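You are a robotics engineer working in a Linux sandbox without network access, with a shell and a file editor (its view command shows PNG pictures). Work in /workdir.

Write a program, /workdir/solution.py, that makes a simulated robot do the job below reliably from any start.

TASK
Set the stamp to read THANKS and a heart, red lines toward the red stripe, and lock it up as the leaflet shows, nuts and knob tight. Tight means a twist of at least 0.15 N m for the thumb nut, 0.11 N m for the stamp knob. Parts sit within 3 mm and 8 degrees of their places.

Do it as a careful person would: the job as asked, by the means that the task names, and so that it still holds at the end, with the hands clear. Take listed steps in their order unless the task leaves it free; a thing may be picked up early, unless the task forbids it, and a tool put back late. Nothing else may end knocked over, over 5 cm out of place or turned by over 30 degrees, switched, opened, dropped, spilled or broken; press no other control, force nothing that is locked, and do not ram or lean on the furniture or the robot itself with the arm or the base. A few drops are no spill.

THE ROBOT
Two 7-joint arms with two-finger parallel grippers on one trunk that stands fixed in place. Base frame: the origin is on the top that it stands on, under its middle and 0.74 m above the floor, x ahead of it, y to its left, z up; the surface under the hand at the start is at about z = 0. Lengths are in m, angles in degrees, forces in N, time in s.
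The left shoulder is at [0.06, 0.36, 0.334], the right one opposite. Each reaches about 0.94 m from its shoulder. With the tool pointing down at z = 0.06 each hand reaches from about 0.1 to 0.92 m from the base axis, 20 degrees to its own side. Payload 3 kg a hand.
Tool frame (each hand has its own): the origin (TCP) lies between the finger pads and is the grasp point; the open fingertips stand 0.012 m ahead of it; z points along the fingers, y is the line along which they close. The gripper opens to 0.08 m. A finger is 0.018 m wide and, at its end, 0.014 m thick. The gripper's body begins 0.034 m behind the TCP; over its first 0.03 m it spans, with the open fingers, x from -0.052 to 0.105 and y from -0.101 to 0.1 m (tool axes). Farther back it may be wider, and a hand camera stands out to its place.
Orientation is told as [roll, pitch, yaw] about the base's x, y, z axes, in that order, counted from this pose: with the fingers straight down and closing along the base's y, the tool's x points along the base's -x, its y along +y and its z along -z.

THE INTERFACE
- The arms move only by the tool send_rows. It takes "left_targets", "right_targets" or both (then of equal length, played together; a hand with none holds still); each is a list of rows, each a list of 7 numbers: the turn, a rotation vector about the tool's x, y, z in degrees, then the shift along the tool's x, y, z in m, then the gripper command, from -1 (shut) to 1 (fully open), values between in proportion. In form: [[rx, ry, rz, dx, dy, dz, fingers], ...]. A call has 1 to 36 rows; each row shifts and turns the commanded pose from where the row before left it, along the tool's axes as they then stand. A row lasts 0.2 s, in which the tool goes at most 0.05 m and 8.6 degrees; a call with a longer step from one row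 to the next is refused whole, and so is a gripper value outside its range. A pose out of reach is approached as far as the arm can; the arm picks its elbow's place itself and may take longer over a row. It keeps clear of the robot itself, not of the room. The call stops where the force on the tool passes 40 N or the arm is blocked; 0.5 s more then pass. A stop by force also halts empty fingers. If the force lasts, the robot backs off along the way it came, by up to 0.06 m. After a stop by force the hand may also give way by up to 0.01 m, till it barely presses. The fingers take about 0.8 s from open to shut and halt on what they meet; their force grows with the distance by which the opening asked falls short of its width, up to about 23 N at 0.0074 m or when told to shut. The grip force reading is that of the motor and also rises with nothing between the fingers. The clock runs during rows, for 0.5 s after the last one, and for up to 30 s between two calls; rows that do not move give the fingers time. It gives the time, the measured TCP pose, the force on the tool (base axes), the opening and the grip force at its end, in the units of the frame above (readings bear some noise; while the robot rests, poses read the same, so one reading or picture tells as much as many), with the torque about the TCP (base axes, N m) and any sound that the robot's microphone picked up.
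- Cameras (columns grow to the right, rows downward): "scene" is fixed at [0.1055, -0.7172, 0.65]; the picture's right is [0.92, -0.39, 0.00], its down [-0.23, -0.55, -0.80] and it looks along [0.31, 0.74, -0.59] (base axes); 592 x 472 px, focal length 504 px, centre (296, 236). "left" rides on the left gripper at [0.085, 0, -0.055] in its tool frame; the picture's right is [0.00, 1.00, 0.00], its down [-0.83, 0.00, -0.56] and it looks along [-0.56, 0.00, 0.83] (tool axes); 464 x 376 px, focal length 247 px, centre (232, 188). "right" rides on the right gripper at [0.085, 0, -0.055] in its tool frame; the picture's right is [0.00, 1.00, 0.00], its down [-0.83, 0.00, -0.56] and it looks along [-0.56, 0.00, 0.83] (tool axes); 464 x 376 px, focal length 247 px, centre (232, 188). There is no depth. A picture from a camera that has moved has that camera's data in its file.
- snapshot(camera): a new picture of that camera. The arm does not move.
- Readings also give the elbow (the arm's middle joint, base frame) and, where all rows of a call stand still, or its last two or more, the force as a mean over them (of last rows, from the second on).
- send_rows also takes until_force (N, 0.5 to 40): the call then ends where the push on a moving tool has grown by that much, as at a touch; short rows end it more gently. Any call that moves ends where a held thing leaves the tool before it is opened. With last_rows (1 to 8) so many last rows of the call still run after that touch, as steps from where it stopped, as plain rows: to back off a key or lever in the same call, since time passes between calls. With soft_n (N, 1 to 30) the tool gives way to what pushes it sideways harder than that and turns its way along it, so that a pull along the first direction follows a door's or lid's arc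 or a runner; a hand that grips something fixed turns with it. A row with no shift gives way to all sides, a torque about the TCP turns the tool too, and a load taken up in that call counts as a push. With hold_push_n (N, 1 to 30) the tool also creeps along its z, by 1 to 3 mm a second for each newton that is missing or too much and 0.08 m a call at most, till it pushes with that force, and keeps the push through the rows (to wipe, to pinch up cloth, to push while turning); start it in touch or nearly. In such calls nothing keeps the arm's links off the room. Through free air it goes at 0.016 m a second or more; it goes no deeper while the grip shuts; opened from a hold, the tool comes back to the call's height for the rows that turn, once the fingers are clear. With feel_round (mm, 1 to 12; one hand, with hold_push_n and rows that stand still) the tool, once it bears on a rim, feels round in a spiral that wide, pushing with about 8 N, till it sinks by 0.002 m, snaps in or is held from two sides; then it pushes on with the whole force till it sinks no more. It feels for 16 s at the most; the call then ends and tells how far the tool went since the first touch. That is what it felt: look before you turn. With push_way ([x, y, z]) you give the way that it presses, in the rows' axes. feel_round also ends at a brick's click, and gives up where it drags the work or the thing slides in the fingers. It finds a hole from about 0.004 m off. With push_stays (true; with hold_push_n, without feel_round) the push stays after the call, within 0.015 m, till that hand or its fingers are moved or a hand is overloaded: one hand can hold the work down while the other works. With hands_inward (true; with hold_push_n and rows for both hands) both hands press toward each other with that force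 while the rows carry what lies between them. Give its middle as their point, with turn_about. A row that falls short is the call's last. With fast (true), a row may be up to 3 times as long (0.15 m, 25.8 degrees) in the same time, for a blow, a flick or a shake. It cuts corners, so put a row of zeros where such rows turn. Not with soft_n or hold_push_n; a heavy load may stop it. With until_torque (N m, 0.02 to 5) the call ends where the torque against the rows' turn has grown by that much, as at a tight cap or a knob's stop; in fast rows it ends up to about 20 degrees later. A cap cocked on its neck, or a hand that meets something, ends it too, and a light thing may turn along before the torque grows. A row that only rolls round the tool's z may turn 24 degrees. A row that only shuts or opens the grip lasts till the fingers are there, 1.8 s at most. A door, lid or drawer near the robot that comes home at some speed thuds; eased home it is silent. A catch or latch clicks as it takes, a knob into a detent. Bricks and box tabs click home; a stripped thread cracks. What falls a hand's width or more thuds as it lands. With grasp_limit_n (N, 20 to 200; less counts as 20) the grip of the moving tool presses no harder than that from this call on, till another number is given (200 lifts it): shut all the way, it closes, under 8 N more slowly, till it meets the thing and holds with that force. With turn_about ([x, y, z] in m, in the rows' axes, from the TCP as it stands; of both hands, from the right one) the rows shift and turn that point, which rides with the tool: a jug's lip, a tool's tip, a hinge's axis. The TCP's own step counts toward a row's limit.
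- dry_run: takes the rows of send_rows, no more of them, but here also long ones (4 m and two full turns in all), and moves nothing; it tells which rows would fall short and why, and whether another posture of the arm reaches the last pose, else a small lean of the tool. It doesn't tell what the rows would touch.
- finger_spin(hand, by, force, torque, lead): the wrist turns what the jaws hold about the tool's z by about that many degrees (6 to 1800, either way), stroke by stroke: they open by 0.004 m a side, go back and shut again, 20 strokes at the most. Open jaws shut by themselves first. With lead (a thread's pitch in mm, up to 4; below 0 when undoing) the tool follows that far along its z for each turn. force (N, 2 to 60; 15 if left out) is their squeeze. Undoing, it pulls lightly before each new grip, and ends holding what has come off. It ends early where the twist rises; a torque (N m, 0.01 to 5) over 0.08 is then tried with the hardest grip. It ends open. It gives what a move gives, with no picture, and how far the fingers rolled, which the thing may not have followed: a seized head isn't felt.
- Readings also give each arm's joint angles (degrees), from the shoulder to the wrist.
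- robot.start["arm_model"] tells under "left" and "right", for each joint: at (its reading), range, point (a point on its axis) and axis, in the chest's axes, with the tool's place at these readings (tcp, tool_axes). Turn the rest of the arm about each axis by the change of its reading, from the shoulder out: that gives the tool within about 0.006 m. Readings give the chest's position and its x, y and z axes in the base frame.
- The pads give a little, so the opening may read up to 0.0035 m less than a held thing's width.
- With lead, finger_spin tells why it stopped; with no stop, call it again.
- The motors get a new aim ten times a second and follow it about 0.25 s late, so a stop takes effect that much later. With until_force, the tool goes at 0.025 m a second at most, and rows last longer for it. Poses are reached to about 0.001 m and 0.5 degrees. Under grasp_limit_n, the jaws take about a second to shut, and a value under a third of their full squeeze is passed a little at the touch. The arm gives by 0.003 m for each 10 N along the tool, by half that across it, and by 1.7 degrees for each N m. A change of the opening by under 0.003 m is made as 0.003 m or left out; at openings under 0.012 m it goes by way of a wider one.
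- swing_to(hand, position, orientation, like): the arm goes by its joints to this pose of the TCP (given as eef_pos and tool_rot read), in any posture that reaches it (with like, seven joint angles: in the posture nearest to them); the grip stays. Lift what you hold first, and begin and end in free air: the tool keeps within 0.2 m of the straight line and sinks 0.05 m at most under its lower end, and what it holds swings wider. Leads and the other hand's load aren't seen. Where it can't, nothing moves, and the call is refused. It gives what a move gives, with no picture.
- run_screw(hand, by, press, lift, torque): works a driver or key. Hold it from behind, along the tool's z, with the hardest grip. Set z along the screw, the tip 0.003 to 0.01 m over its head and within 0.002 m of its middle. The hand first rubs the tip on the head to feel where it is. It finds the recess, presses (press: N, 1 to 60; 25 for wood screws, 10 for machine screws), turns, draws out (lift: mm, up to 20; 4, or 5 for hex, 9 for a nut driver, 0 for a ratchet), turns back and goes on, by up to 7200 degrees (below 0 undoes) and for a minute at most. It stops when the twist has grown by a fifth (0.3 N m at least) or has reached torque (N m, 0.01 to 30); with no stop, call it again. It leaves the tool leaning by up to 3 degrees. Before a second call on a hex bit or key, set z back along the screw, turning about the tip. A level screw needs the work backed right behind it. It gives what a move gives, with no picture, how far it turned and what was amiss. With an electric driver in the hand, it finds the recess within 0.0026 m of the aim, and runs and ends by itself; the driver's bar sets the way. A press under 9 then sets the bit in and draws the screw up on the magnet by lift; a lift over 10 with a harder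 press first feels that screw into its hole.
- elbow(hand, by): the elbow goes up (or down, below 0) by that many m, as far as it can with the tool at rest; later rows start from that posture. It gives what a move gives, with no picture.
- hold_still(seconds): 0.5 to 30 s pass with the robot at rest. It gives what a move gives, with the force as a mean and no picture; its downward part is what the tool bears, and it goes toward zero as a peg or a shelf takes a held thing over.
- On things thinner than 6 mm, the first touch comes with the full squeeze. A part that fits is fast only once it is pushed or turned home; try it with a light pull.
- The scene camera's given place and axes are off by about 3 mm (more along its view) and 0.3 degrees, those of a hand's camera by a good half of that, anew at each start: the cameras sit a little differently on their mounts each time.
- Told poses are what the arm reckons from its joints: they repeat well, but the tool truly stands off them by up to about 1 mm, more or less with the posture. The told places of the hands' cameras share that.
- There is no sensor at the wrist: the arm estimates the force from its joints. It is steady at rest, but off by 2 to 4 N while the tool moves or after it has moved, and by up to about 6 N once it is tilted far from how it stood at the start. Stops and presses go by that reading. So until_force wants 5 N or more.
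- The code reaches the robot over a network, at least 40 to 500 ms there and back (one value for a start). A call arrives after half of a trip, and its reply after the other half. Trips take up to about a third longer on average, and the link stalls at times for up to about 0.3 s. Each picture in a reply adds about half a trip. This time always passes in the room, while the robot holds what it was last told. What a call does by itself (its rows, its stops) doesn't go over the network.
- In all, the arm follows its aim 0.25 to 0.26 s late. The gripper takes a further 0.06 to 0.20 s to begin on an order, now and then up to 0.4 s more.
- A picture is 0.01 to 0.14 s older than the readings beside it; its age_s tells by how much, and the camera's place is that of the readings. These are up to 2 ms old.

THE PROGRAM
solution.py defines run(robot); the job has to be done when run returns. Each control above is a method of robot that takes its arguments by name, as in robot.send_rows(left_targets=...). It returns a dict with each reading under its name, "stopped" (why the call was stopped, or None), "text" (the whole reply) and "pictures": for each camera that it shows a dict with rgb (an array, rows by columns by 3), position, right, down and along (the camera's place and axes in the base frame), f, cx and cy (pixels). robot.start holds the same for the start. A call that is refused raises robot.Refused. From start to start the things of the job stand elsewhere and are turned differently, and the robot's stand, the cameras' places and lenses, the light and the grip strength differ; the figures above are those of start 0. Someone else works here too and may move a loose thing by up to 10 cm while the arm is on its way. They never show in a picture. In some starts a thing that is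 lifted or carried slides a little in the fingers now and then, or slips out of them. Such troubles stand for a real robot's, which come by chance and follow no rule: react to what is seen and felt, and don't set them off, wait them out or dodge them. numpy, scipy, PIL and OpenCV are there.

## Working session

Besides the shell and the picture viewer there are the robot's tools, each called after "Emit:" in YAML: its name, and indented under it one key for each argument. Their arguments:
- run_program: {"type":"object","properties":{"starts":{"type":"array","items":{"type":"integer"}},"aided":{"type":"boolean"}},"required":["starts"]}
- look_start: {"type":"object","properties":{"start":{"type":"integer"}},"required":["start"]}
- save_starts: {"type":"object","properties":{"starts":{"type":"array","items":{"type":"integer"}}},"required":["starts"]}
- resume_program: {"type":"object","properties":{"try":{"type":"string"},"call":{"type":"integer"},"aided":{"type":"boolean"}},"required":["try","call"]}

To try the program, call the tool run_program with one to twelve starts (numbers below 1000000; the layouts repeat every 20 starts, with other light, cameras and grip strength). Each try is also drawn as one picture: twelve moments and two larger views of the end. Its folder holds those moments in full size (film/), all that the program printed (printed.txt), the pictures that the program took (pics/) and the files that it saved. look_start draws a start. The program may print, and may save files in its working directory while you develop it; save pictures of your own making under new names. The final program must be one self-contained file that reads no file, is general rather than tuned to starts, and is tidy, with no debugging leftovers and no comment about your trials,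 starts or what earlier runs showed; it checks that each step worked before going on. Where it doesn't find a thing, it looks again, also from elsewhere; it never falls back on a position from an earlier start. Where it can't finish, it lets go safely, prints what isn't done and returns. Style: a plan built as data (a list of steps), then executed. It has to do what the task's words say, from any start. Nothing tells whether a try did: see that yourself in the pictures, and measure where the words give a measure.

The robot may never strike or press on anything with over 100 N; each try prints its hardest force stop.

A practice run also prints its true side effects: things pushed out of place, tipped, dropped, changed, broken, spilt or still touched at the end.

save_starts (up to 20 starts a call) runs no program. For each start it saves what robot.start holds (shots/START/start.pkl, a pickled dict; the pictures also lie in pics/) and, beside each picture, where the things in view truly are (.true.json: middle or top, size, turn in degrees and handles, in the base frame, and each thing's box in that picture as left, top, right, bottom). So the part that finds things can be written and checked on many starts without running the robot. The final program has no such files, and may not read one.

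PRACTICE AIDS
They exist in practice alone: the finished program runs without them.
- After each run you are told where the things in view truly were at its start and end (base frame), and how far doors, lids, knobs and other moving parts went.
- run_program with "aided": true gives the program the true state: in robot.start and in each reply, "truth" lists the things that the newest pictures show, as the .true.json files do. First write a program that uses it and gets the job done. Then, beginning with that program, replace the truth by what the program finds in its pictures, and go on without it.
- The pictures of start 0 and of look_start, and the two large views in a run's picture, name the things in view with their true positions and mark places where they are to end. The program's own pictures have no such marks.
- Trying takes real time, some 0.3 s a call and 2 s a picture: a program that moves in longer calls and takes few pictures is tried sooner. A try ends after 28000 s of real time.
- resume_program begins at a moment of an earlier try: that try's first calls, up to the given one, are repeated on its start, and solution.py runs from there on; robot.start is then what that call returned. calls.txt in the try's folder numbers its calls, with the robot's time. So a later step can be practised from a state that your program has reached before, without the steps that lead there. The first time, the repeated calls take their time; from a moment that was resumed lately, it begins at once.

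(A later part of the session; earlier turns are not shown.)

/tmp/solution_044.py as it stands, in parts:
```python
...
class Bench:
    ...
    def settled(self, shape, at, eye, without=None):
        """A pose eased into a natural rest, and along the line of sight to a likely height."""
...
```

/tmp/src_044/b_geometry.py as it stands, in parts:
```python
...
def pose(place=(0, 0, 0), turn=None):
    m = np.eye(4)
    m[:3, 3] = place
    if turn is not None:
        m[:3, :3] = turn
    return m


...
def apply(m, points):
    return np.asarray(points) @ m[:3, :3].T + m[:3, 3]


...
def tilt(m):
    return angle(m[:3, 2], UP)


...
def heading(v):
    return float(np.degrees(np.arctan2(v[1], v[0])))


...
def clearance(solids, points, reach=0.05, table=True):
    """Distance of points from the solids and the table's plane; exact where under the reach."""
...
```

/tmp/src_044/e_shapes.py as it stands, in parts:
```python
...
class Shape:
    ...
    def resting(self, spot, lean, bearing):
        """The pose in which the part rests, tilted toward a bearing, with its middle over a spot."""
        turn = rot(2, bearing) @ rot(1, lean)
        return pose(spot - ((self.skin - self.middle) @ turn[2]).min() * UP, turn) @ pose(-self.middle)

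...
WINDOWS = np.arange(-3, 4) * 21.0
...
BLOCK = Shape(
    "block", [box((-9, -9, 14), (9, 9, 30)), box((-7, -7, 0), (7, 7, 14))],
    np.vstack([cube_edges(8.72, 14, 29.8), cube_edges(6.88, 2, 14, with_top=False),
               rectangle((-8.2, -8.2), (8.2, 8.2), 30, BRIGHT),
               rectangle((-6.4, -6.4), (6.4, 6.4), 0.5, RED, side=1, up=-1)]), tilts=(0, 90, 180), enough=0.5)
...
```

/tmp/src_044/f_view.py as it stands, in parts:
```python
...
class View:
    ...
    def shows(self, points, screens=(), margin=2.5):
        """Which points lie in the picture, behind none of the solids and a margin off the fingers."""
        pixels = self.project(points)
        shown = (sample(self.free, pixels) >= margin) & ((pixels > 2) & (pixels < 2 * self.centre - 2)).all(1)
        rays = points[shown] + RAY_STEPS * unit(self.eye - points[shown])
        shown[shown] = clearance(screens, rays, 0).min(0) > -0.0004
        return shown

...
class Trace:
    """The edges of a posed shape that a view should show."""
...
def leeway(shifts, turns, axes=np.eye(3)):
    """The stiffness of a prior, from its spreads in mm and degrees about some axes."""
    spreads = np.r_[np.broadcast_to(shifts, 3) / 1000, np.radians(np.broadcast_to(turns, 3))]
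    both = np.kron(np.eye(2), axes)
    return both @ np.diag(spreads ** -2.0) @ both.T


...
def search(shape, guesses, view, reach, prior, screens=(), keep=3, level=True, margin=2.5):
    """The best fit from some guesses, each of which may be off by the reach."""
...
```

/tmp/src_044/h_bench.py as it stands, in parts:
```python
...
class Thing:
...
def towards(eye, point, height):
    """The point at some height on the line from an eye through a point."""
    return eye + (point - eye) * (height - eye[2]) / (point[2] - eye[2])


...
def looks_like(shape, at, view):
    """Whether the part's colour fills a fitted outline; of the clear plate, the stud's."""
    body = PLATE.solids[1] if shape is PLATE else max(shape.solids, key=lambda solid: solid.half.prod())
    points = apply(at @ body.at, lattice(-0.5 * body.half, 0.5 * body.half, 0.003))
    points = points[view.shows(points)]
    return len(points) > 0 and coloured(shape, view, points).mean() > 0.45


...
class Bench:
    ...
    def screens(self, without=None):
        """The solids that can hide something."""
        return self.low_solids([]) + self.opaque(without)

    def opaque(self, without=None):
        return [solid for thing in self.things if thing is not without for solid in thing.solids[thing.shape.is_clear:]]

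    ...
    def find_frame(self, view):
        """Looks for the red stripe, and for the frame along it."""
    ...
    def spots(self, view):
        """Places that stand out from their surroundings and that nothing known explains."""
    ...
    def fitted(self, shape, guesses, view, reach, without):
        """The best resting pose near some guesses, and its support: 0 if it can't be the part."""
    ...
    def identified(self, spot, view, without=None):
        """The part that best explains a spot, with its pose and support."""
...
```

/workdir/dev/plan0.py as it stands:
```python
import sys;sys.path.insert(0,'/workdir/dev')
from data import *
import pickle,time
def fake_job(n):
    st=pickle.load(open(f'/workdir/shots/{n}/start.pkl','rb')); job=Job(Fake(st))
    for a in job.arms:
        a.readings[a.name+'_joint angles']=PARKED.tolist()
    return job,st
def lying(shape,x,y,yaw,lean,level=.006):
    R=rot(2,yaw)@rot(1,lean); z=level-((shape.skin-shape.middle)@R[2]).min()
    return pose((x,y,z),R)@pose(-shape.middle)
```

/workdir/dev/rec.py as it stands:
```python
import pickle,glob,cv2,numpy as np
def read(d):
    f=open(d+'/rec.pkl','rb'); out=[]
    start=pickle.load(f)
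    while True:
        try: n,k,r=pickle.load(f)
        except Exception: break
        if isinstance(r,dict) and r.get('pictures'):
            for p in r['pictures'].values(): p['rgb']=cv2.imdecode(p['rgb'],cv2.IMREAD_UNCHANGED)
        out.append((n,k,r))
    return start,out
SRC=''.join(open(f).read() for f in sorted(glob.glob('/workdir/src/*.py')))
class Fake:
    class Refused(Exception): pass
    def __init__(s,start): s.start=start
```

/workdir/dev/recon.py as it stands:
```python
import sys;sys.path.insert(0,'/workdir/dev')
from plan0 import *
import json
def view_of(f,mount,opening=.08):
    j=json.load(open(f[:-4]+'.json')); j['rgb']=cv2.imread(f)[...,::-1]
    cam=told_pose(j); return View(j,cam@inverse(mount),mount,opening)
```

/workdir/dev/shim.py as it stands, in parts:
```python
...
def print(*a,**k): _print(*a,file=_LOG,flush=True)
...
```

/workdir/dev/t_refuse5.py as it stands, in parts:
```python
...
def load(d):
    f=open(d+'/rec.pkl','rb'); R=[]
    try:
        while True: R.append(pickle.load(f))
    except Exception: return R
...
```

```bash
cd /workdir; cat src/e_shapes.py; grep -n "def look" -A22 src/d_arm.py; grep -n "mount" src/d_arm.py; cat dev/t_upside.py | head -40
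```

```text
# ---------------------------------------------------------------- shapes and their edges

ANY, BRIGHT, DARK, RED, BRASS, BLUE = range(6)
POINT, TANGENT, INWARD, FACE_A, FACE_B = (slice(i, i + 3) for i in range(0, 15, 3))
CUE = 15


def edge_rows(points, tangent, inward, face_a, face_b, cue):
    """Samples of an edge. The cue names what the side called inward has more of."""
    columns = np.broadcast_arrays(points, tangent, inward, face_a, face_b)
    return np.hstack(columns + (np.full((len(points), 1), cue),))


def segment(start, end, inward, face_a, face_b, cue=ANY, step=2.0):
    """Samples between two points given in mm."""
    start, end = np.array(start, float), np.array(end, float)
    count = max(2, round(np.linalg.norm(end - start) / step))
    points = start + np.outer((np.arange(count) + 0.5) / count, end - start)
    return edge_rows(points / 1000, unit(end - start), inward, face_a, face_b, cue)


def rectangle(low, high, z, cue=ANY, side=0, up=1, step=2.0):
    """The rim of a level face; side is 1 on a body, -1 round a hole and 0 round a print."""
    corners = [(low[0], low[1], z), (high[0], low[1], z), (high[0], high[1], z), (low[0], high[1], z)]
    rows = []
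    for start, end in zip(corners, corners[1:] + corners[:1]):
        inward = np.cross(UP, unit(np.subtract(end, start)))
        rows.append(segment(start, end, inward, up * UP, -inward if side > 0 else up * UP, cue, step))
    return np.vstack(rows)


def cube_edges(half, bottom, top, with_top=True):
    rows = [rectangle((-half, -half), (half, half), bottom, side=1, up=-1)]
    if with_top:
        rows.append(rectangle((-half, -half), (half, half), top, side=1))
    for x, y in itertools.product((-1, 1), repeat=2):
        rows.append(segment((x * half, y * half, bottom), (x * half, y * half, top),
                            (-x, -y, 0), (x, 0, 0), (0, y, 0)))
    return np.vstack(rows)


def circle(radius, z, cue=ANY, up=1, x=0.0, is_rim=False, step=2.0):
    a = np.linspace(0, 2 * np.pi, max(12, round(2 * np.pi * radius / step)), endpoint=False)
    out = np.stack([np.cos(a), np.sin(a), 0 * a], 1)
    return edge_rows((radius * out + (x, 0, z)) / 1000, np.cross(UP, out), -out, up * UP,
                     out if is_rim else up * UP, cue)


def silhouette(solid, eye, cue):
    """The outline of a turned body as an eye sees it, both in the part's axes."""
    profile = np.vstack([(0, solid.profile[0, 1]), solid.profile, (0, solid.profile[-1, 1])])
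    eye = eye - solid.at[:3, 3]
    far, bearing = np.hypot(eye[0], eye[1]), np.arctan2(eye[1], eye[0])
    along = np.diff(profile, axis=0)
    normals = unit(along[:, ::-1] * (1, -1))

    def facing(i, a):
        return normals[i, 0] * (far * np.cos(a) - profile[i, 0]) + normals[i, 1] * (eye[2] - profile[i, 1])

    def lifted(pairs, a):
        r, z, a = np.broadcast_arrays(pairs[..., 0], pairs[..., 1], a + bearing)
        return np.stack([r * np.cos(a), r * np.sin(a), z], -1)

    rows = [np.zeros((0, 16))]
    for i in range(1, len(along)):
        if normals[i - 1, 0] * normals[i, 1] > normals[i - 1, 1] * normals[i, 0]:
            a = np.linspace(-np.pi, np.pi, max(12, round(profile[i, 0] * 3200)), endpoint=False)
            a = a[facing(i - 1, a) * facing(i, a) < 0]
            rows.append(edge_rows(lifted(profile[i], a), lifted(np.array([1, 0]), a + np.pi / 2),
                                  -lifted(normals[i - 1] + normals[i], a), 0 * UP, 0 * UP, cue))
        count = round(np.linalg.norm(along[i]) / 0.0018)
        if count and facing(i, 0) * facing(i, np.pi) < 0:
            a = np.arccos(-facing(i, np.pi / 2) / (normals[i, 0] * far))
            pairs = profile[i] + np.outer((np.arange(count) + 0.5) / count, along[i])
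            rows += [edge_rows(lifted(pairs, b), lifted(unit(along[i]), b), -lifted(normals[i], b),
                               0 * UP, 0 * UP, cue) for b in (a, -a)]
    rows = np.vstack(rows)
    rows[:, POINT] += solid.at[:3, 3]
    return rows


@dataclass(eq=False)
class Shape:
    """A part's bodies and edges, the origin amid its underside, and the tilts it can rest at."""
    name: str
    solids: list
    edges: np.ndarray = field(default_factory=lambda: np.zeros((0, 16)))
    round_cue: int = ANY
    is_clear: bool = False
    tilts: tuple = (0,)
    enough: float = 0.66

    def outline(self, eye):
        """The samples of edges that face an eye, which is given in the part's axes."""
        sight = unit(eye - self.edges[:, POINT])
        a, b = ((self.edges[:, face] * sight).sum(1) for face in (FACE_A, FACE_B))
        rows = [self.edges[a * b < 0 if self.is_clear else np.maximum(a, b) > 0.1]]
        rows += [silhouette(solid, eye, self.round_cue) for solid in self.solids if solid.profile is not None]
        return np.vstack(rows)

    def placed(self, at):
        return [solid.moved(at) for solid in self.solids]

    def resting(self, spot, lean, bearing):
        """The pose in which the part rests, tilted toward a bearing, with its middle over a spot."""
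        turn = rot(2, bearing) @ rot(1, lean)
        return pose(spot - ((self.skin - self.middle) @ turn[2]).min() * UP, turn) @ pose(-self.middle)

    @cached_property
    def middle(self):
        return (self.skin.min(0) + self.skin.max(0)) / 2

    @cached_property
    def skin(self):
        """Points all over the part."""
        points = []
        for solid in self.solids:
            if solid.profile is None:
                local = lattice(-solid.half, solid.half, 0.006)
            else:
                local = np.vstack([rot(2, np.arange(0, 360, 30)) @ (r, 0, z) for r, z in solid.profile])
            points.append(apply(solid.at, local))
        return np.vstack(points)


WINDOWS = np.arange(-3, 4) * 21.0
STUDS = (-88.0, 88.0)
BLOCK = Shape(
    "block", [box((-9, -9, 14), (9, 9, 30)), box((-7, -7, 0), (7, 7, 14))],
    np.vstack([cube_edges(8.72, 14, 29.8), cube_edges(6.88, 2, 14, with_top=False),
               rectangle((-8.2, -8.2), (8.2, 8.2), 30, BRIGHT),
               rectangle((-6.4, -6.4), (6.4, 6.4), 0.5, RED, side=1, up=-1)]), tilts=(0, 90, 180), enough=0.5)
BORE = Shape("bore", [], np.vstack([circle(3, 13, DARK), circle(3, 0, DARK, up=-1)]))
COLLAR = Shape("collar", [], circle(7, 0, up=-1))
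NUT = Shape(
    "nut", [turned([(7, 0), (7, 3), (11.8, 5), (11.8, 12.3), (11.2, 13)])],
    np.vstack([BORE.edges, circle(11.4, 12.8), circle(11.6, 4.9, up=-1)]), BRASS, tilts=(0, 48, 90, 180))
KNOB = Shape(
    "knob", [turned([(10.7, 0), (10.7, 3), (7.7, 9.6), (7.4, 14.3), (16.4, 26), (16.5, 36.5), (12.6, 41), (8.5, 44)])],
    circle(3, 0, DARK, up=-1), tilts=(0, 76, 180))
PLATE = Shape(
    "plate", [box((-102, -18, 0), (102, 18, 6)), turned([(5, 6), (5, 8), (3, 8.1), (3, 16.3), (2.3, 17)])],
    np.vstack([rectangle((-102, -18), (102, 18), z, BLUE, side=1, up=up, step=4.0) for z, up in ((0, -1), (6, 1))]),
    BRASS, is_clear=True)
KNOB_STUD = Shape("stud", PLATE.solids[1:], round_cue=BRASS)
FRAME = Shape(
    "frame", [box((-102, -20, 0), (102, 20, 14))]
    + [turned([(8, 14), (8, 30), (3, 30.1), (3, 44.2), (2.3, 44.9)], x) for x in STUDS],
    np.vstack([rectangle((-102, -20), (102, 20), 14, side=1, step=5.0),
               rectangle((-60, -18.4), (60, -14.6), 14, RED, step=5.0)]
              + [rectangle((x - 7.25, -7.25), (x + 7.25, 7.25), 14, DARK, step=5.0) for x in WINDOWS]))


def pads_shape(opening):
    """The edges of the fingers' dark pads, in the tool's axes."""
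    edges, x, rear, tip, back = [], 8.8, -7.9, 9.8, -5.6
    for side in (-1, 1):
        inner, outer = side * (500 * opening + 2.5), side * (500 * opening + 9.4)
        edges += [segment((x, inner, tip), (x, outer - side, tip), -UP, (1, 0, 0), (1, 0, 0), DARK, 1),
                  segment((rear, inner, back), (rear, outer - 2 * side, back), (1, 0, 0), -UP, -UP, DARK, 1),
                  segment((x, outer, tip - 1), (x, outer, back + 2), (0, -side, 0), (1, 0, 0), (1, 0, 0), DARK, 1)]
    return Shape("pads", [], np.vstack(edges))
49:    def look(self):
50-        picture = self.robot.snapshot(camera=self.name)["pictures"][self.name]
51-        if len(self.pad_offsets) < 3 and self.width > 0.07:
52-            self.calibrate(View(picture, self.tool, self.told_mount, self.width))
53-        return View(picture, self.tool, self.mount, self.width)
54-
55-    def calibrate(self, view):
56-        """Corrects the camera's place on the hand by where it sees the finger pads."""
57-        guesses = [shifted(view.tool, far * view.camera[:3, 2]) for far in np.linspace(-0.01, 0.01, 41)]
58-        at, support = search(pads_shape(view.opening), guesses, view, 0.005, leeway(4, 0.001), level=False, margin=0)
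59-        if support > 0.7:
60-            self.pad_offsets.append(apply(inverse(view.tool), at[:3, 3]))
61-            self.mount = shifted(self.told_mount, -np.median(self.pad_offsets, axis=0))
62-
63-    # -- short moves along a line
64-
65-    def line(self, goal, step=0.03, rests=0, **options):
66-        """Moves along a straight line; tells why it stopped, or None."""
67-        shift = goal[:3, 3] - self.aim[:3, 3]
68-        turn = Rotation.from_matrix(self.aim[:3, :3].T @ goal[:3, :3]).as_rotvec()
69-        count = int(np.ceil(max(1, np.linalg.norm(shift) / step, np.linalg.norm(turn) / 0.13)))
70-        count = min(count, 36 - rests)
71-        fingers = float(np.clip(self.opening / 0.04 - 1, -1, 1))
25:        self.mount = self.told_mount = inverse(self.tool) @ told_pose(robot.start["pictures"][name])
52:            self.calibrate(View(picture, self.tool, self.told_mount, self.width))
53:        return View(picture, self.tool, self.mount, self.width)
61:            self.mount = shifted(self.told_mount, -np.median(self.pad_offsets, axis=0))
import sys;sys.path.insert(0,'/workdir/dev')
from data import *
tiles=[]
for d in sys.argv[1:]:
  st,ps=pictures(d); ps=calibrated(ps)
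  job=Job(Fake(st)); b=job.bench
  for P in ps:
    v=P['view']
    if b.frame is None: b.find_frame(v)
    for t in P['seen']:
        if 'nut' not in t['name'] or t['tilt']<160 or not inview(v,t['centre'],10): continue
        c=np.array(t['centre']); out=[]; items=[]; S=b.screens()
        for lean in (0,180):
            g=[NUT.resting(np.r_[c[:2],t['foot_top_z'][0]],lean,0)]
            at,s=search(NUT,g,v,.006,leeway((5,5,.5),(3,3,8)),S)
            at2,s2=b.fitted(NUT,g,v,.004,Thing(NUT,g[0]))
            out.append(f'{lean}: {s:.2f} bore {Trace(v,BORE,at,S).support():.2f} sh{Trace(v,NUT,at,S).share:.2f} -> t{tilt(at2):.0f} {s2:.2f} core{1000*clearance(S,apply(at2,(NUT.middle+NUT.skin)/2)).min():.1f}'); items.append((NUT,at,S))
        print(P['n'],f'd{np.linalg.norm(v.eye-c):.2f} a{angle(v.eye-c,UP):.0f}',*out,sep=' | ')
        if np.linalg.norm(v.eye-c)<.2: tiles+=[label(overlay(v,[it],c,.022,250),str(P['n'])) for it in items]
sheet(tiles,4)
```

```bash
cd /workdir; cat > dev/t_230.py <<'EOF'
import sys;sys.path.insert(0,'/workdir/dev')
from recon import *
D='runs/044_start230/pics/'
j0=json.load(open(D+'000_left.json')); print({k:v for k,v in j0.items() if k!='rgb'})
job,st=fake_job(110)
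arm=job.arms[0]
b=job.bench
views={n:view_of(D+f'{n}_left.png',arm.told_mount) for n in ('017','020','122','125','127','130','132','134','137','139')}
for n,v in views.items():
    if b.frame is None: b.find_frame(v)
print(b.frame[:3,3],heading(b.frame[:3,0]))
b.things.append(Thing(BLOCK,b.frame@pose((WINDOWS[0]/1000,0,0)),.001,'T',1.0,False))
H=np.array([.421,.097,.035])
for n,v in list(views.items())[2:]:
    sp=b.spots(v); near=[s for s in sp if np.linalg.norm(towards(v.eye,s,.04)[:2]-H[:2])<.025]
    print(n,'spots',len(sp),'near',np.round(near,3).tolist())
    for s in near:
        print('   shows',v.shows(s[None],b.opaque())[0],[(x if not hasattr(x,'name') else x.name) if not isinstance(x,np.ndarray) else x[:3,3].round(4) for x in b.identified(s,v)])
    g=[BLOCK.resting(np.r_[H[:2],.02],0,-77)]
    S=b.screens()
    at,s=search(BLOCK,g,v,.006,leeway((5,5,.5),(3,3,8)),S)
    core=apply(at,(BLOCK.middle+BLOCK.skin)/2)
    at2,s2=b.fitted(BLOCK,g,v,.006,None)
    print('   from truth',at[:3,3].round(4),round(s,2),'share',round(Trace(v,BLOCK,at,S).share,2),'core',round(1000*clearance(S,core).min(),1),looks_like(BLOCK,at,v),'| fitted',at2[:3,3].round(4),round(tilt(at2)),round(s2,2))
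EOF
OMP_NUM_THREADS=1 python3 dev/t_230.py; head -20 dev/data.py
```

```text
{'position': [0.433, 0.4284, 0.325], 'right': [0.0007, 1.0, -0.0014], 'down': [0.8282, 0.0003, 0.5605], 'along': [0.5605, -0.0016, -0.8282], 'f': 247.2, 'cx': 232.0, 'cy': 188.0, 'age_s': 0.124}
[0.4019 0.0125 0.006 ] -89.83101724770167
122 spots 17 near [[0.43, 0.09, 0.015]]
   shows True [None, None, 0.0]
   from truth [0.4205 0.0975 0.02  ] 0.9 share 1.0 core 5.4 True | fitted [0.4224 0.0993 0.006 ] 0 0.0
125 spots 19 near [[0.429, 0.087, 0.015]]
   shows True [None, None, 0.0]
   from truth [0.4208 0.0967 0.02  ] 0.8 share 0.99 core 5.8 True | fitted [0.4198 0.102  0.006 ] 0 0.0
127 spots 15 near [[0.43, 0.07, 0.015]]
   shows True [None, None, 0.0]
   from truth [0.4212 0.0978 0.02  ] 0.79 share 0.98 core 5.9 True | fitted [0.4201 0.0917 0.006 ] 0 0.0
130 spots 10 near [[0.447, 0.108, 0.015]]
   shows True [None, None, 0.0]
   from truth [0.4187 0.0975 0.02  ] 0.82 share 0.81 core 3.5 True | fitted [0.4281 0.1022 0.006 ] 0 0.0
132 spots 15 near [[0.437, 0.094, 0.015]]
   shows True ['block', array([0.4301, 0.0922, 0.006 ]), 0.7016455023220539]
   from truth [0.4197 0.0987 0.02  ] 0.7 share 0.87 core 4.6 True | fitted [0.4288 0.0923 0.006 ] 0 0.72
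134 spots 10 near [[0.429, 0.085, 0.015]]
   shows True [None, None, 0.0]
   from truth [0.4209 0.0979 0.02  ] 0.91 share 1.0 core 5.9 True | fitted [0.4218 0.0982 0.006 ] 0 0.0
137 spots 18 near []
   from truth [0.421 0.097 0.02 ] 0.0 share 0.0 core 6.0 False | fitted [0.4198 0.1143 0.006 ] 0 0.0
139 spots 9 near []
   from truth [0.421 0.097 0.02 ] 0.0 share 0.0 core 6.0 False | fitted [0.4309 0.1138 0.006 ] 0 0.0
import sys;sys.path.insert(0,'/workdir/dev')
from rec import *
exec(SRC)
np.set_printoptions(precision=4,suppress=True,linewidth=200)
def pictures(d):
    """yields dict(pic, arm, tool, width, truth(all known so far), seen, n) for each snapshot"""
    st,calls=read(d); rd=dict(st); out=[]; known={}
    mounts={a:inverse(pose(st[a+'_eef_pos'],Rotation.from_euler('xyz',st[a+'_tool_rot'],degrees=True).as_matrix()@DOWNWARD))@told_pose(st['pictures'][a]) for a in('left','right')}
    for i,(n,k,r) in enumerate(calls):
        if not isinstance(r,dict): continue
        if n=='snapshot':
            a=k['camera']
            if a=='scene': continue
            p=r['pictures'][a]
            out.append(dict(pic=p,arm=a,tool=pose(rd[a+'_eef_pos'],Rotation.from_euler('xyz',rd[a+'_tool_rot'],degrees=True).as_matrix()@DOWNWARD),mount=mounts[a],width=rd[a+'_width'],seen=r.get('truth',[]),n=i+1,dir=d))
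        else: rd.update(r)
    return st,out
def overlay(view,items,centre=None,half=.03,sz=400,margin=2.5):
    uv=view.project(np.array(centre)); d=(np.array(centre)-view.eye)@view.camera[:3,2]; r=half*view.focal/max(d,.01); k=sz/2/r
    M=np.array([[k,0,sz/2-uv[0]*k+.5*k-.5],[0,k,sz/2-uv[1]*k+.5*k-.5]])
```

```bash
cd /workdir
cat src/b_geometry.py | sed -n 60,158p; cat dev/x_stage.py; cat dev/x_log.py; cat dev/x_nut.py; cat dev/x_rest.py; cat dev/t_bench.py
```

```text
def gap(a, b):
    """Distance and angle between two poses."""
    turn = Rotation.from_matrix(a[:3, :3].T @ b[:3, :3]).magnitude()
    return float(np.linalg.norm(a[:3, 3] - b[:3, 3])), float(np.degrees(turn))


def heading(v):
    return float(np.degrees(np.arctan2(v[1], v[0])))


def wrap(degrees, low=-180.0):
    return (degrees - low) % 360 + low


def tool_pose(place, yaw=0.0, pitch=0.0):
    """A tool pointing down; a pitch above 0 raises the camera's side."""
    return pose(place, rot(2, yaw) @ rot(1, pitch) @ DOWNWARD)


def outermost(points, direction):
    """The middle of those points that lie farthest in a direction."""
    along = points @ direction
    return points[along > along.max() - 0.001].mean(0)


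def lattice(low, high, step):
    """Points on the faces of a box."""
    axes = [np.linspace(a, b, max(2, int(np.ceil((b - a) / step)) + 1)) for a, b in zip(low, high)]
    points = np.array(list(itertools.product(*axes)))
    return points[(np.isclose(points, low) | np.isclose(points, high)).any(1)]


@dataclass
class Solid:
    """A box or, with a profile of (radius, height) pairs, a turned body round its own z."""
    at: np.ndarray
    half: np.ndarray
    profile: np.ndarray = None

    def moved(self, by):
        return Solid(by @ self.at, self.half, self.profile)

    @property
    def extent(self):
        return np.abs(self.at[:3, :3]) @ self.half

    @property
    def corners(self):
        return apply(self.at, self.half * list(itertools.product((-1, 1), repeat=3)))

    def distance(self, points):
        local = (points - self.at[:3, 3]) @ self.at[:3, :3]
        over = np.abs(local) - self.half
        if self.profile is not None:
            radius = np.interp(local[:, 2], self.profile[:, 1], self.profile[:, 0])
            over[:, 0] = np.hypot(local[:, 0], local[:, 1]) - radius
            over[:, 1] = -1
        return np.linalg.norm(np.maximum(over, 0), axis=1) + np.minimum(over.max(1), 0)


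def box(low, high):
    """A box between two corners, given in mm."""
    low, high = np.array(low) / 1000, np.array(high) / 1000
    return Solid(pose((low + high) / 2), (high - low) / 2)


def turned(profile, x=0.0):
    """A turned body from (radius, height) pairs in mm, from the bottom up."""
    profile = np.array(profile) / 1000
    middle, radius = (profile[0, 1] + profile[-1, 1]) / 2, profile[:, 0].max()
    half = np.array([radius, radius, profile[-1, 1] - middle])
    return Solid(pose((x / 1000, 0, middle)), half, profile - (0, middle))


def clearance(solids, points, reach=0.05, table=True):
    """Distance of points from the solids and the table's plane; exact where under the reach."""
    flat = points.reshape(-1, 3)
    nearest = flat[:, 2].copy() if table else np.full(len(flat), reach)
    low, high = flat.min(0, initial=9) - reach, flat.max(0, initial=-9) + reach
    for solid in solids:
        middle, extent = solid.at[:3, 3], solid.extent
        if (middle + extent > low).all() and (middle - extent < high).all():
            nearest = np.minimum(nearest, solid.distance(flat))
    return nearest.reshape(points.shape[:-1])


def floor(solids, points, grow=0.0):
    """The height of the solids' tops under some points, with their outlines grown a little."""
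    heights = np.zeros(len(points))
    low, high = points.min(0)[:2] - 0.01, points.max(0)[:2] + 0.01
    for solid in solids:
        middle, extent = solid.at[:3, 3], solid.extent
        if ((middle + extent)[:2] > low).all() and ((middle - extent)[:2] < high).all():
            under = solid.distance(points * (1, 1, 0) + middle * UP) < grow
            heights[under] = np.maximum(heights[under], middle[2] + extent[2])
    return heights



# ======== dev: staged hard cases
class Stop(Exception): pass
def lay(job,step,places,lean):
    """brings the step's part to rest in about one of the poses"""
    for _ in range(4):
        try:
            th=job.find(step)
            if abs(tilt(th.at)-lean)<10 and min(np.linalg.norm(th.middle-apply(at,th.shape.middle)) for at in places)<.012: return th
            dest=partial(set_downs,th.shape,lean,[(at,0) for at in places])
            if lean==180:
                def dest(hold,opening,d0=dest):
                    out=[]
                    for o in d0(hold,opening):
                        c=apply(o.tool@hold,th.shape.middle)
                        out+=[replace(o,tool=pose(c,rot(2,a))@pose(-c)@o.tool) for a in range(0,360,30)]
                    return out
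            ways=list(itertools.islice(transfers(job.arms,th,dest,job.bench.solids(th)),6))
            if not ways: print('no way to lay'); return None
            w=min(ways,key=lambda w:w.cost); job.choose_grip=lambda *a:w
            try: job.take(th,step)
            finally: del job.choose_grip
            job.destinations=[dest]; job.deliver(step,True)
        except Setback as e: print('stage:',e); job.recover()
def run(robot):
    job=Job(robot)
    try:
        job.survey(); b=job.bench; F=b.frame
        def no_seat(step,reach): raise Stop
        def places(sh,lean,cands,bearings):
            P=[sh.resting(apply(F,(x,y,0)),lean,heading(F[:3,0])+a) for x,y in cands for a in bearings]
            return [at for at in P if clearance(b.obstacles(None),apply(at,sh.skin),table=False).min()>.025]
        for kind in ('n','n'):
            print('#### case',kind); job.last_place=None
            if kind=='b':
                step=min(PLAN[:7],key=lambda s:min([np.linalg.norm(t.middle-F[:3,3]) for t in b.things if s.suits(t)],default=9))
                print('step',step.title)
            else: step={'n':PLAN[8],'k':PLAN[10]}[kind]
            sh=step.shape
            if kind!='n':
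                lean={'b':90,'k':76}[kind]
                th=lay(job,step,places(sh,lean,[(x,y) for y in(-.075,.075) for x in(0,-.03,.03,-.06,.06)],(135,45,-45,-135)),lean)
                if not th: continue
                for _ in range(2):
                    yy=apply(inverse(F)@th.at,sh.skin)[:,1]; d=-np.sign(yy.mean())*(np.abs(yy).min()-.0205)
                    if abs(d)<.004: break
                    try: print('push to frame',d,job.push(th,F[:3,1]*d))
                    except Setback as e: print('stage:',e); job.recover()
                    th=job.find(step)
            else:
                C=[(x,y) for y in(-.1,-.04,.04) for x in(.16,.2,.24)]
                C=[(x,y) for y in(-.1,-.04,.02) for x in(-.2,-.15,.15,.2,.25,0)]
                global LONGEST_DROP
                th=lay(job,step,places(sh,90,C,range(0,360,45)),90)
                LONGEST_DROP=.03
                th=th and lay(job,step,places(sh,180,C,[0]),180)
                LONGEST_DROP=.016
                if not th: continue
                p=th.middle
                for dist,side in((FAR,UP),(FAR,(.4,0,1)),(FAR,(0,.5,1)),(CLOSE,(-.3,-.5,1)),(CLOSE,UP)):
                    job.bench.things=[t for t in b.things if np.linalg.norm(t.middle-p)>.015]
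                    v=job.look_at(p,dist,unit(np.array(side,float))); print('fresh look',v is not None,[_desc(t) for t in b.things if np.linalg.norm(t.middle-p)<.015])
            if kind!='b': job.seat=no_seat
            try: job.do(step); print('done:',step.title)
            except Stop: print('done: would seat'); job.put_back(); break
    finally:
        job.finish()


# ======== development logging
import time as _t2
def _truth(job,thing):
    T=[t for t in job.arms[0].robot.last.get('truth',[]) if thing.shape.name in t['name'] and not 'frame' in t['name']]
    t=min(T,key=lambda t:np.linalg.norm(thing.middle-t['centre']),default=None)
    if t is None: return ''
    e=(thing.middle-t['centre'])*1000
    return f"| {t['name']} err(tool) {(e@job.arm.tool[:3,:3]).round(1)} tilt {tilt(thing.at):.1f}/{t['tilt']} yaw {heading(thing.at[:3,0]):.1f}/{t['yaw']}"
def _wrap(cls,name,after=None):
    f=getattr(cls,name)
    def g(self,*a,**k):
        t=_t2.process_time()
        if not after: print('>',name,*[getattr(x,'title',None) or getattr(getattr(x,'shape',None),'name','') for x in a])
        r=f(self,*a,**k)
        if after: print(f'< {name} cpu{_t2.process_time()-t:.1f}',after(self,r,*a))
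        return r
    setattr(cls,name,g)
def _desc(t): return f"{t.glyph or t.shape.name}@{t.middle.round(3).tolist()}t{tilt(t.at):.0f}".replace(' ','')
for _n in('take','seat','set_down','put_back','screw_down','secure','recover','do','push'): _wrap(Job,_n)
_wrap(Job,'shows_in_place',lambda s,r,*a:r)
_wrap(Bench,'stud_offset',lambda s,r,*a:(r*1000).round(1))
_wrap(Job,'survey',lambda s,r:' '.join(map(_desc,s.bench.things))+f' frame {s.bench.frame[:3,3]}')
_wrap(Job,'find',lambda s,r,st:_desc(r)+_truth(s,r))
_wrap(Job,'choose_grip',lambda s,r,*a:r and f"{r.arm.name} cost{r.cost:.1f} open{r.opening:.3f} z{r.tool[2,3]:.4f} lean{angle(r.tool[:3,2],-UP):.0f}")
_wrap(Job,'look',lambda s,r:f"n{len(s.bench.things)}")
_wrap(Job,'look_at_hold',lambda s,r:f"{(s.hold[:3,3]*1000).round(1)} ax{np.degrees(np.arcsin(s.hold[:2,2])).round(1)} {_truth(s,s.held)}")
_wrap(Bench,'refit_frame',lambda s,r,*a:f"{s.frame[:3,3]} {heading(s.frame[:3,0]):.2f}")
_mh=measured_hold
def measured_hold(*a):
    h,s=_mh(*a); print(f'  hold support {s:.2f} moved {((h-a[1])[:3,3]*1000).round(1)} {gap(h,a[1])[1]:.1f}deg'); return h,s


class Stop(Exception): pass
def run(robot):
    job=Job(robot)
    try:
        job.survey()
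        def no_seat(step,reach): raise Stop
        job.seat=no_seat
        try: job.do(PLAN[9])
        except Stop: print('done: would seat',_truth(job,job.held)); job.put_back()
    finally:
        job.finish()


# ======== dev: go on with a resumed job from step FIRST, the earlier parts being in place
def run(robot):
    job=Job(robot)
    try:
        job.survey(); b=job.bench
        for step in PLAN[:FIRST]:
            at=shifted(b.frame@pose(step.place),-step.thread*UP)
            b.things=[t for t in b.things if np.linalg.norm(t.middle-apply(at,step.shape.middle))>.012 or not t.is_loose]
            b.things.append(Thing(step.shape,at,.001,step.glyph,1.0,False))
        b.things=[t for t in b.things if not t.is_loose or abs(apply(inverse(b.frame),t.middle)[:2]/(.11,.025)).max()>1]
        for step in PLAN[FIRST:LAST]:
            job.do(step); print('done:',step.title)
    finally:
        job.finish()
from data import *
import sys,time
def report(b,K,tag,verbose=False):
    left=[t for t in K if not any(w in t['name'] for w in('board','frame','leaf','napk'))]; bad=[]; errs=[]
    for th in b.things:
        c=[t for t in left if th.shape.name in t['name']]
        t=min(c,key=lambda t:np.linalg.norm(th.middle-t['centre']),default=None)
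        if t is None or np.linalg.norm(th.middle-t['centre'])>.02: bad.append(f'FALSE {th.shape.name} {th.middle.round(3)} t{tilt(th.at):.0f}'); continue
        left.remove(t); e=(th.middle-t['centre'])*1000; dt=tilt(th.at)-t['tilt']
        g=t['name'].split()[-2].upper().replace('HEART','heart') if th.shape is BLOCK else None
        dy=wrap(heading(th.at[:3,0])-t['yaw']) if th.shape is BLOCK and not t['tilt'] else wrap(2*(heading(th.at[:3,0])-t['yaw']))/2 if th.shape is PLATE else 0
        errs.append(np.abs(e).max())
        if np.abs(e).max()>2.5 or abs(dt)>3 or abs(dy)>3 or g!=th.glyph: bad.append(f"{t['name']} e{e.round(1)} tilt {tilt(th.at):.0f}/{t['tilt']} dyaw {dy:.0f} {th.glyph}")
    print(tag,'n',len(b.things),'med err %.1f'%np.median(errs),bad,'MISSING' if left else '',[t['name'] for t in left])
if __name__=='__main__':
  for s in sys.argv[1:]:
    st,ps=pictures(glob.glob(f'/workdir/runs/016_start{s}')[0]); calibrated(ps)
    b=Bench()
    for P in ps[:12]:
        if b.frame is None: b.find_frame(P['view'])
    if b.frame is None: b.frame=frame_pose(st,ps)
    t0=time.time(); K={}
    for i,P in enumerate(ps):
        b.notice(P['view'])
        for t in P['seen']: K[t['name']+(str(round(t['centre'][1],2)) if 'nut' in t['name'] else '')]=t
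        if i in(11,len(ps)-1): report(b,list(K.values()),f'{s} {i} {time.time()-t0:.0f}s')
```

```bash
cd /workdir; cat src/j_grips.py src/i_plan.py
```

```text
# ---------------------------------------------------------------- choosing grips and places

@dataclass
class Purchase:
    """Where the TCP goes on a part's axis, upright and upside down, its width there, and how much higher will do."""
    height: float
    inverted: float
    width: float
    lift: float


GRIPS = {BLOCK: Purchase(0.029, 0.016, 0.018, 0.008), NUT: Purchase(0.011, 0.002, 0.0236, 0.007),
         KNOB: Purchase(0.034, 0.028, 0.034, 0.004), PLATE: Purchase(0.008, 0.0, 0.036, 0.007)}
BY_STUD = Purchase(0.0215, 0.0, 0.006, 0.003)
OPEN = 0.08
HOVER = 0.05
LEAST_ROOM = 0.001
PITCHES = (-46, 62)
LONGEST_DROP = 0.016
SEATING_LEAN = 16
WAY_DOWN = np.linspace(0, 0.03, 5)[:, None, None] * UP


@dataclass
class Reach:
    """A pose of the tool, with the posture in which an arm comes to it."""
    cost: float
    tool: np.ndarray
    opening: float = OPEN
    arm: Arm = None
    posture: np.ndarray = None
    width: float = 0.0
    skew: float = 0.0
    is_seat: bool = False


def hand_room(tool, opening, solids):
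    """Clearance of the hand at a pose and on its way straight down to it."""
    return clearance(solids, apply(tool, hand_points(opening)) + WAY_DOWN, 0.02).min()


def reached(arm, options, solids, rise, near=None, enough=4):
    """The best of some tool poses that an arm can come down to from above, or None."""
    found = []
    for option in sorted(options, key=lambda option: option.cost):
        if hand_room(option.tool, option.opening, solids) < LEAST_ROOM:
            continue
        tools = [shifted(option.tool, rise * UP), option.tool] if rise else [option.tool]
        posture, strain = arm.posture(tools, solids, near)
        if posture is not None:
            found.append(replace(option, cost=option.cost + strain, arm=arm, posture=posture))
        if len(found) == enough:
            break
    return min(found, key=lambda reach: reach.cost, default=None)


def viewpoints(mount, point, distance, side, solids):
    """Tool poses whose camera sees a point from about the given side."""
    options = []
    for yaw, pitch in itertools.product(range(-180, 180, 30), range(-16, 65, 10)):
        tool = tool_pose((0, 0, 0), yaw, pitch)
        camera = tool @ mount
        sight = unit(camera[:3, 2] - 0.12 * camera[:3, 1])
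        tool, off = shifted(tool, point - camera[:3, 3] - distance * sight), angle(-sight, side)
        if off < 28 and hand_room(tool, OPEN, solids) > 0.012:
            options.append(Reach(off / 25 + abs(pitch) / 60 + abs(yaw) / 360, tool))
    return options


def closing_lines(thing):
    """Level lines along which the fingers can close on a thing: (direction, grip point, purchase, pitches)."""
    purchase, axes, lean = GRIPS[thing.shape], thing.at[:3, :3].T, tilt(thing.at)
    point = apply(thing.at, (purchase.inverted if lean > 135 else purchase.height) * UP)
    pitches = range(-45, 56, 5) if lean > 20 else range(-30, 51, 10)
    if thing.shape is PLATE:
        lines = [axes[1]]
    elif thing.shape is BLOCK:
        lines = [axis for axis in axes[:2] if abs(axis[2]) < 0.5]
    elif 6 < lean < 174:
        lines = [np.cross(axes[2], UP)]
    else:
        lines = rot(2, np.arange(0, 180, 22.5))[:, 0]
    ways = [(line, point, purchase, pitches) for line in lines]
    if thing.shape in (BLOCK, NUT) and abs(lean - 90) < 20:
        end_to_end = replace(purchase, width=2 * thing.shape.middle[2])
        ways.append((axes[2], thing.middle + 0.003 * UP, end_to_end, pitches if thing.shape is NUT else [0]))
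    if thing.shape is PLATE:
        ways += [(line, apply(thing.at, BY_STUD.height * UP), BY_STUD, range(-20, 21, 10)) for line in axes[:2]]
    return ways


def grips(thing, solids, skews=(0,)):
    """The grips on a thing that leave the hand clear, the most natural first.

    A skew is the angle by which the fingers close askew to the thing.
    """
    found = []
    for (line, point, purchase, pitches), side, skew in itertools.product(closing_lines(thing), (-90, 90), skews):
        yaw, width = wrap(heading(line) + side + skew), purchase.width
        lifts = np.arange(0, purchase.lift + 0.0005, 0.001)
        for pitch, spare in itertools.product(pitches, (0.024, 0.016) if skew else (0.014, 0.006)):
            tool = tool_pose(point, yaw, pitch)
            hand = apply(tool, hand_points(width + spare))
            clear = lifts[clearance(solids, hand + lifts[:, None, None] * UP, 0.01).min(1) > LEAST_ROOM + 0.0003]
            if not len(clear):
                continue
            tool = shifted(tool, clear[0] * UP)
            is_known = found and np.allclose(found[-1].tool, tool)
            if not is_known and hand_room(tool, width + spare, solids) > LEAST_ROOM:
                cost = abs(pitch) / 12 + abs(yaw) / 360 + abs(skew) / 10 + 150 * clear[0] + 60 * max(0, 0.014 - spare)
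                found.append(Reach(cost + 4 * (purchase is BY_STUD), tool, width + spare, width=width, skew=skew))
    return sorted(found, key=lambda grip: grip.cost)


def pinched(thing, tool, width):
    """A thing's pose in the tool's axes once the fingers have centred it and, if they meet flats, squared it."""
    hold, centre = inverse(tool) @ thing.at, thing.shape.middle
    axes = hold[:3, :3].T
    if thing.shape is BLOCK or abs(axes[2, 1]) > 0.8:
        line = axes[np.abs(axes[:, 1]).argmax()]
        hold = pose(turn=turn_onto(line, line * (0, 1, 0))) @ hold
    elif thing.shape is PLATE:
        line = axes[2 if width == BY_STUD.width else 0]
        hold = pose(turn=turn_onto(line, line * (1, 0, 1))) @ hold
    else:
        centre = GRIPS[thing.shape].height * UP
    return shifted(hold, -apply(hold, centre) * (0, 1, 0))


def measured_hold(shape, hold, view, screens, is_lifted):
    """A held part's pose in the tool's axes as a view shows it, and its support.

    One view tells little of depth. So the part is taken to be at the height where it rested till
    it is lifted, and then to stay put or slide straight down, unless something else fits far better.
    """
    closing = view.tool[:3, 1]
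    level = unit(np.cross(UP, closing))
    axes = np.column_stack([level, closing, np.cross(level, closing)])
    sideways, rolling, pivoting = (1.0, 5.0, 2.0) if shape is PLATE else (0.4, 1.0, 0.4)

    def best(offsets, along, down, pivoting, handicap):
        prior = leeway((along, sideways, down), (rolling, pivoting, 0.7), axes)
        guesses = [nudged(view.tool @ hold, np.r_[axes @ (x, 0, z), np.radians(pitch) * closing])
                   for x, z, pitch in offsets]
        at, support = max((fit(shape, at, view, prior, screens, (4, 2.5, 1.2), margin=0) for at in guesses),
                          key=lambda pair: pair[1])
        return support - handicap, support, inverse(view.tool) @ at

    fits = [best(itertools.product((0, -0.003, 0.003), (0, 0.003, 0.006), (0, -10, 10)), 1.0, 1.0, 3.0, 0.25)]
    if is_lifted:
        fits += [best([(0, 0, 0)], 0.15, 0.15, pivoting, 0.0),
                 best([(0, z, 0) for z in (0.001, 0.003, 0.005, 0.008)], 0.1, 1.5, pivoting, 0.03)]
    else:
        fits += [best([(x, 0, 0) for x in (0, -0.002, 0.002)], 2.0, 0.1, pivoting, 0.0)]
    _, support, hold = max(fits, key=lambda entry: entry[0])
    return hold, support


def seats(step, frame, hold, opening):
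    """Tool poses that put a held part in its place; there are none for a plate held by its stud."""
    if opening < GRIPS[step.shape].width:
        return []
    turns = {BLOCK: [0], PLATE: [0, 180]}.get(step.shape, range(0, 360, 30))
    tools = [frame @ pose(step.place, rot(2, turn)) @ inverse(hold) for turn in turns]
    lean = angle(tools[0][:3, 2], -UP)
    opening = min(opening, GRIPS[step.shape].width + 0.007)
    return [Reach(lean / 8, tool, opening, is_seat=True) for tool in tools if lean < SEATING_LEAN]


def free_spots(bench, thing):
    """Some open spots on the board near a thing, with their costs."""
    grid = np.array(list(itertools.product(range(-330, 331, 20), range(-150, 91, 20), [0]))) / 1000
    spots = apply(bench.frame, grid)
    room = np.min([solid.distance(spots + 0.008 * UP) for solid in bench.obstacles(thing)], axis=0)
    far = np.linalg.norm((spots - thing.middle)[:, :2], axis=1)
    costs = 3 * far + 40 * np.maximum(0, 0.08 - room) + 10 * np.maximum(0, np.abs(spots[:, 1]) - 0.28)
    chosen = []
    for index in np.argsort(costs):
        if all(np.linalg.norm(spots[index] - other) > 0.07 for other, _ in chosen) and len(chosen) < 8:
            chosen.append((spots[index], costs[index]))
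    return chosen


def free_places(bench, thing, lean, spots):
    """Poses in which a thing would rest on the board, clear of all else, with their costs."""
    places, board, obstacles = [], bench.fixed([BOARD]), bench.obstacles(thing)
    for (spot, cost), bearing in itertools.product(spots, range(0, 360, 30)):
        at = thing.shape.resting(spot, lean, bearing)
        outline = apply(at, thing.shape.skin[::3])
        if clearance(obstacles, outline, 0.03, table=False).min() > 0.02 and floor(board, outline).min() > 0:
            places.append((at, cost))
    return places


def set_downs(shape, lean, places, hold, opening):
    """Tool poses that set a held part down in one of some poses with the given tilt."""
    axis, pointer = DOWNWARD @ hold[:3, 2], 2 if lean else 0
    if abs(axis[1]) > 0.7:
        pitches = [0] if lean == 90 else []
    else:
        pitches = {wrap(side * lean - np.degrees(np.arctan2(axis[0], axis[2]))) for side in (-1, 1)}
    options = []
    for pitch in pitches:
        tool = tool_pose((0, 0, 0), 0, pitch)
        if not lean:
            tool = pose(turn=turn_onto((tool @ hold)[:3, 2], UP)) @ tool
        held = tool @ hold
        foot = np.r_[apply(held, shape.middle)[:2], apply(held, shape.skin)[:, 2].min()]
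        drop = max(0.0, foot[2] + 0.0005 - apply(tool, hand_points(opening))[:, 2].min())
        if not PITCHES[0] < pitch < PITCHES[1] or drop > (LONGEST_DROP if lean else 0.001):
            continue
        for at, cost in places:
            spot = np.r_[apply(at, shape.middle)[:2], BOARD_TOP + 0.001 + drop]
            turn = rot(2, heading(at[:3, pointer]) - heading(held[:3, pointer]))
            there = pose(spot, turn) @ shifted(tool, -foot)
            options.append(Reach(cost + abs(pitch) / 12 + 300 * drop, there, opening))
    return options


def transfers(arms, thing, destination, others, skews=(0,)):
    """The grips from which an arm can bring a thing to a destination; the cost is that of both ends."""
    solids = others + thing.solids
    for grip in grips(thing, solids, skews):
        targets = destination(pinched(thing, grip.tool, grip.width), grip.opening)
        for arm in arms if targets else []:
            take = reached(arm, [grip], solids, HOVER, arm.joints)
            give = take and reached(arm, targets, others, HOVER, take.posture, enough=3)
            if give:
                yield replace(take, cost=take.cost + give.cost)


def destinations(arms, bench, thing, step):
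    """Where a thing may go, the best first; each is a function from its hold to tool poses.

    A thing that can't go to its place is stood up on an open spot; if that can't be done at once,
    it is laid down where a hand can get at it better.
    """
    shape, spots, others = thing.shape, free_spots(bench, thing), bench.solids(thing)

    def can_be_raised(at, lean):
        spot = [(np.r_[apply(at, shape.middle)[:2], BOARD_TOP], 0)]
        ways = (partial(set_downs, shape, less, free_places(bench, thing, less, spot))
                for less in shape.tilts if less < lean)
        return any(any(transfers(arms, Thing(shape, at), way, others)) for way in ways)

    @cache
    def places(lean, is_choosy):
        if not is_choosy:
            return free_places(bench, thing, lean, spots)
        good = ((place for place in free_places(bench, thing, lean, [spot]) if can_be_raised(place[0], lean))
                for spot in spots)
        return list(itertools.islice((place for here in good for place in itertools.islice(here, 3)), 12))

    def to_board(lean, is_choosy, hold, opening):
        return set_downs(shape, lean, places(lean, is_choosy), hold, opening)

    def to_place(hold, opening):
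        is_known = step.suits(thing) and (thing.sharpness or not step.glyph)
        return seats(step, bench.frame, hold, opening) if is_known else []

    leans = sorted({min(lean, 90) for lean in shape.tilts if lean})
    return [to_place, partial(to_board, 0, False)] + [
        partial(to_board, lean, is_choosy) for is_choosy in (True, False) for lean in leans]


def ways_out(arms, bench, thing):
    """Level shifts that would bring a hemmed-in thing to where a hand gets at it, the best first."""
    others, obstacles, found = bench.solids(thing), bench.obstacles(thing) + bench.plinths, []
    for length, bearing in itertools.product((0.03, 0.06), range(0, 360, 30)):
        shift = length * rot(2, bearing)[:, 0]
        path = apply(thing.at, thing.shape.skin) + np.linspace(0, 1, 9)[:, None, None] * shift
        room = clearance(obstacles, path, table=False).min(1)
        meets_board = clearance(bench.fixed([BOARD]), path[-1] + 0.003 * UP).min() < 0
        if room.min() > min(room[0], 0.005) - 0.0005 and not meets_board:
            moved = Thing(thing.shape, shifted(thing.at, shift))
            options = grips(moved, others + moved.solids)
            costs = [reach.cost for arm in arms if (reach := reached(arm, options, others, HOVER, enough=1))]
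            if costs:
                found.append((min(costs) + 30 * length - 100 * min(room[-1], 0.03), shift))
    return [shift for _, shift in sorted(found, key=lambda entry: entry[0])]


def pushes(thing, shift, others):
    """Tool poses with the shut fingertips low behind a thing, from which they stay clear through a shift."""
    backs = np.arange(0.01, 0.07, 0.002)[:, None] * -unit(shift)
    heights, options = apply(thing.at, thing.shape.skin)[:, 2], []
    levels = np.linspace(heights.min() + 0.003, heights.max() - 0.005, 3)
    for yaw, pitch, level in itertools.product(range(0, 360, 45), range(-30, 51, 10), levels):
        tool = tool_pose(thing.middle, heading(shift) + yaw, pitch)
        tips = outermost(apply(tool, hand_points(0)), -UP)
        tool = shifted(tool, np.r_[thing.middle[:2], level] - tips)
        behind = (shifted(tool, back) for back in backs)
        start = next((start for start in behind if hand_room(start, 0, thing.solids) > 0.0025), None)
        if start is not None and all(hand_room(shifted(start, part * shift), 0, others) > LEAST_ROOM
                                     for part in np.linspace(0, 1, 5)):
            options.append(Reach(abs(pitch) / 12 + yaw % 90 / 45 + 150 * level, start, 0.0))
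    return options


# ---------------------------------------------------------------- the plan

@dataclass
class Step:
    """A part and its place in the frame's axes."""
    title: str
    shape: Shape
    place: tuple
    entry: float
    glyph: str = None
    thread: float = 0.0
    torque: float = 0.0

    def suits(self, thing):
        return thing.shape is self.shape and (self.glyph is None or thing.glyph == self.glyph)


LEAD = 0.001
# entry: how far above its place the part first meets the stamp; thread: how far it then screws down.
PLAN = [
    *(Step(f"set the {glyph} block", BLOCK, (x / 1000, 0, 0), entry=0.014, glyph=glyph)
      for glyph, x in zip([*"THANKS", HEART], WINDOWS)),
    Step("lay the plate over the studs", PLATE, (0, 0, 0.03), entry=0.015),
    *(Step(f"tighten the {side} thumb nut", NUT, (x / 1000, 0, 0.042), entry=0.003, thread=0.006, torque=0.24)
      for side, x in zip(("left", "right"), STUDS)),
    Step("tighten the knob", KNOB, (0, 0, 0.044), entry=0.003, thread=0.006, torque=0.2)]
```

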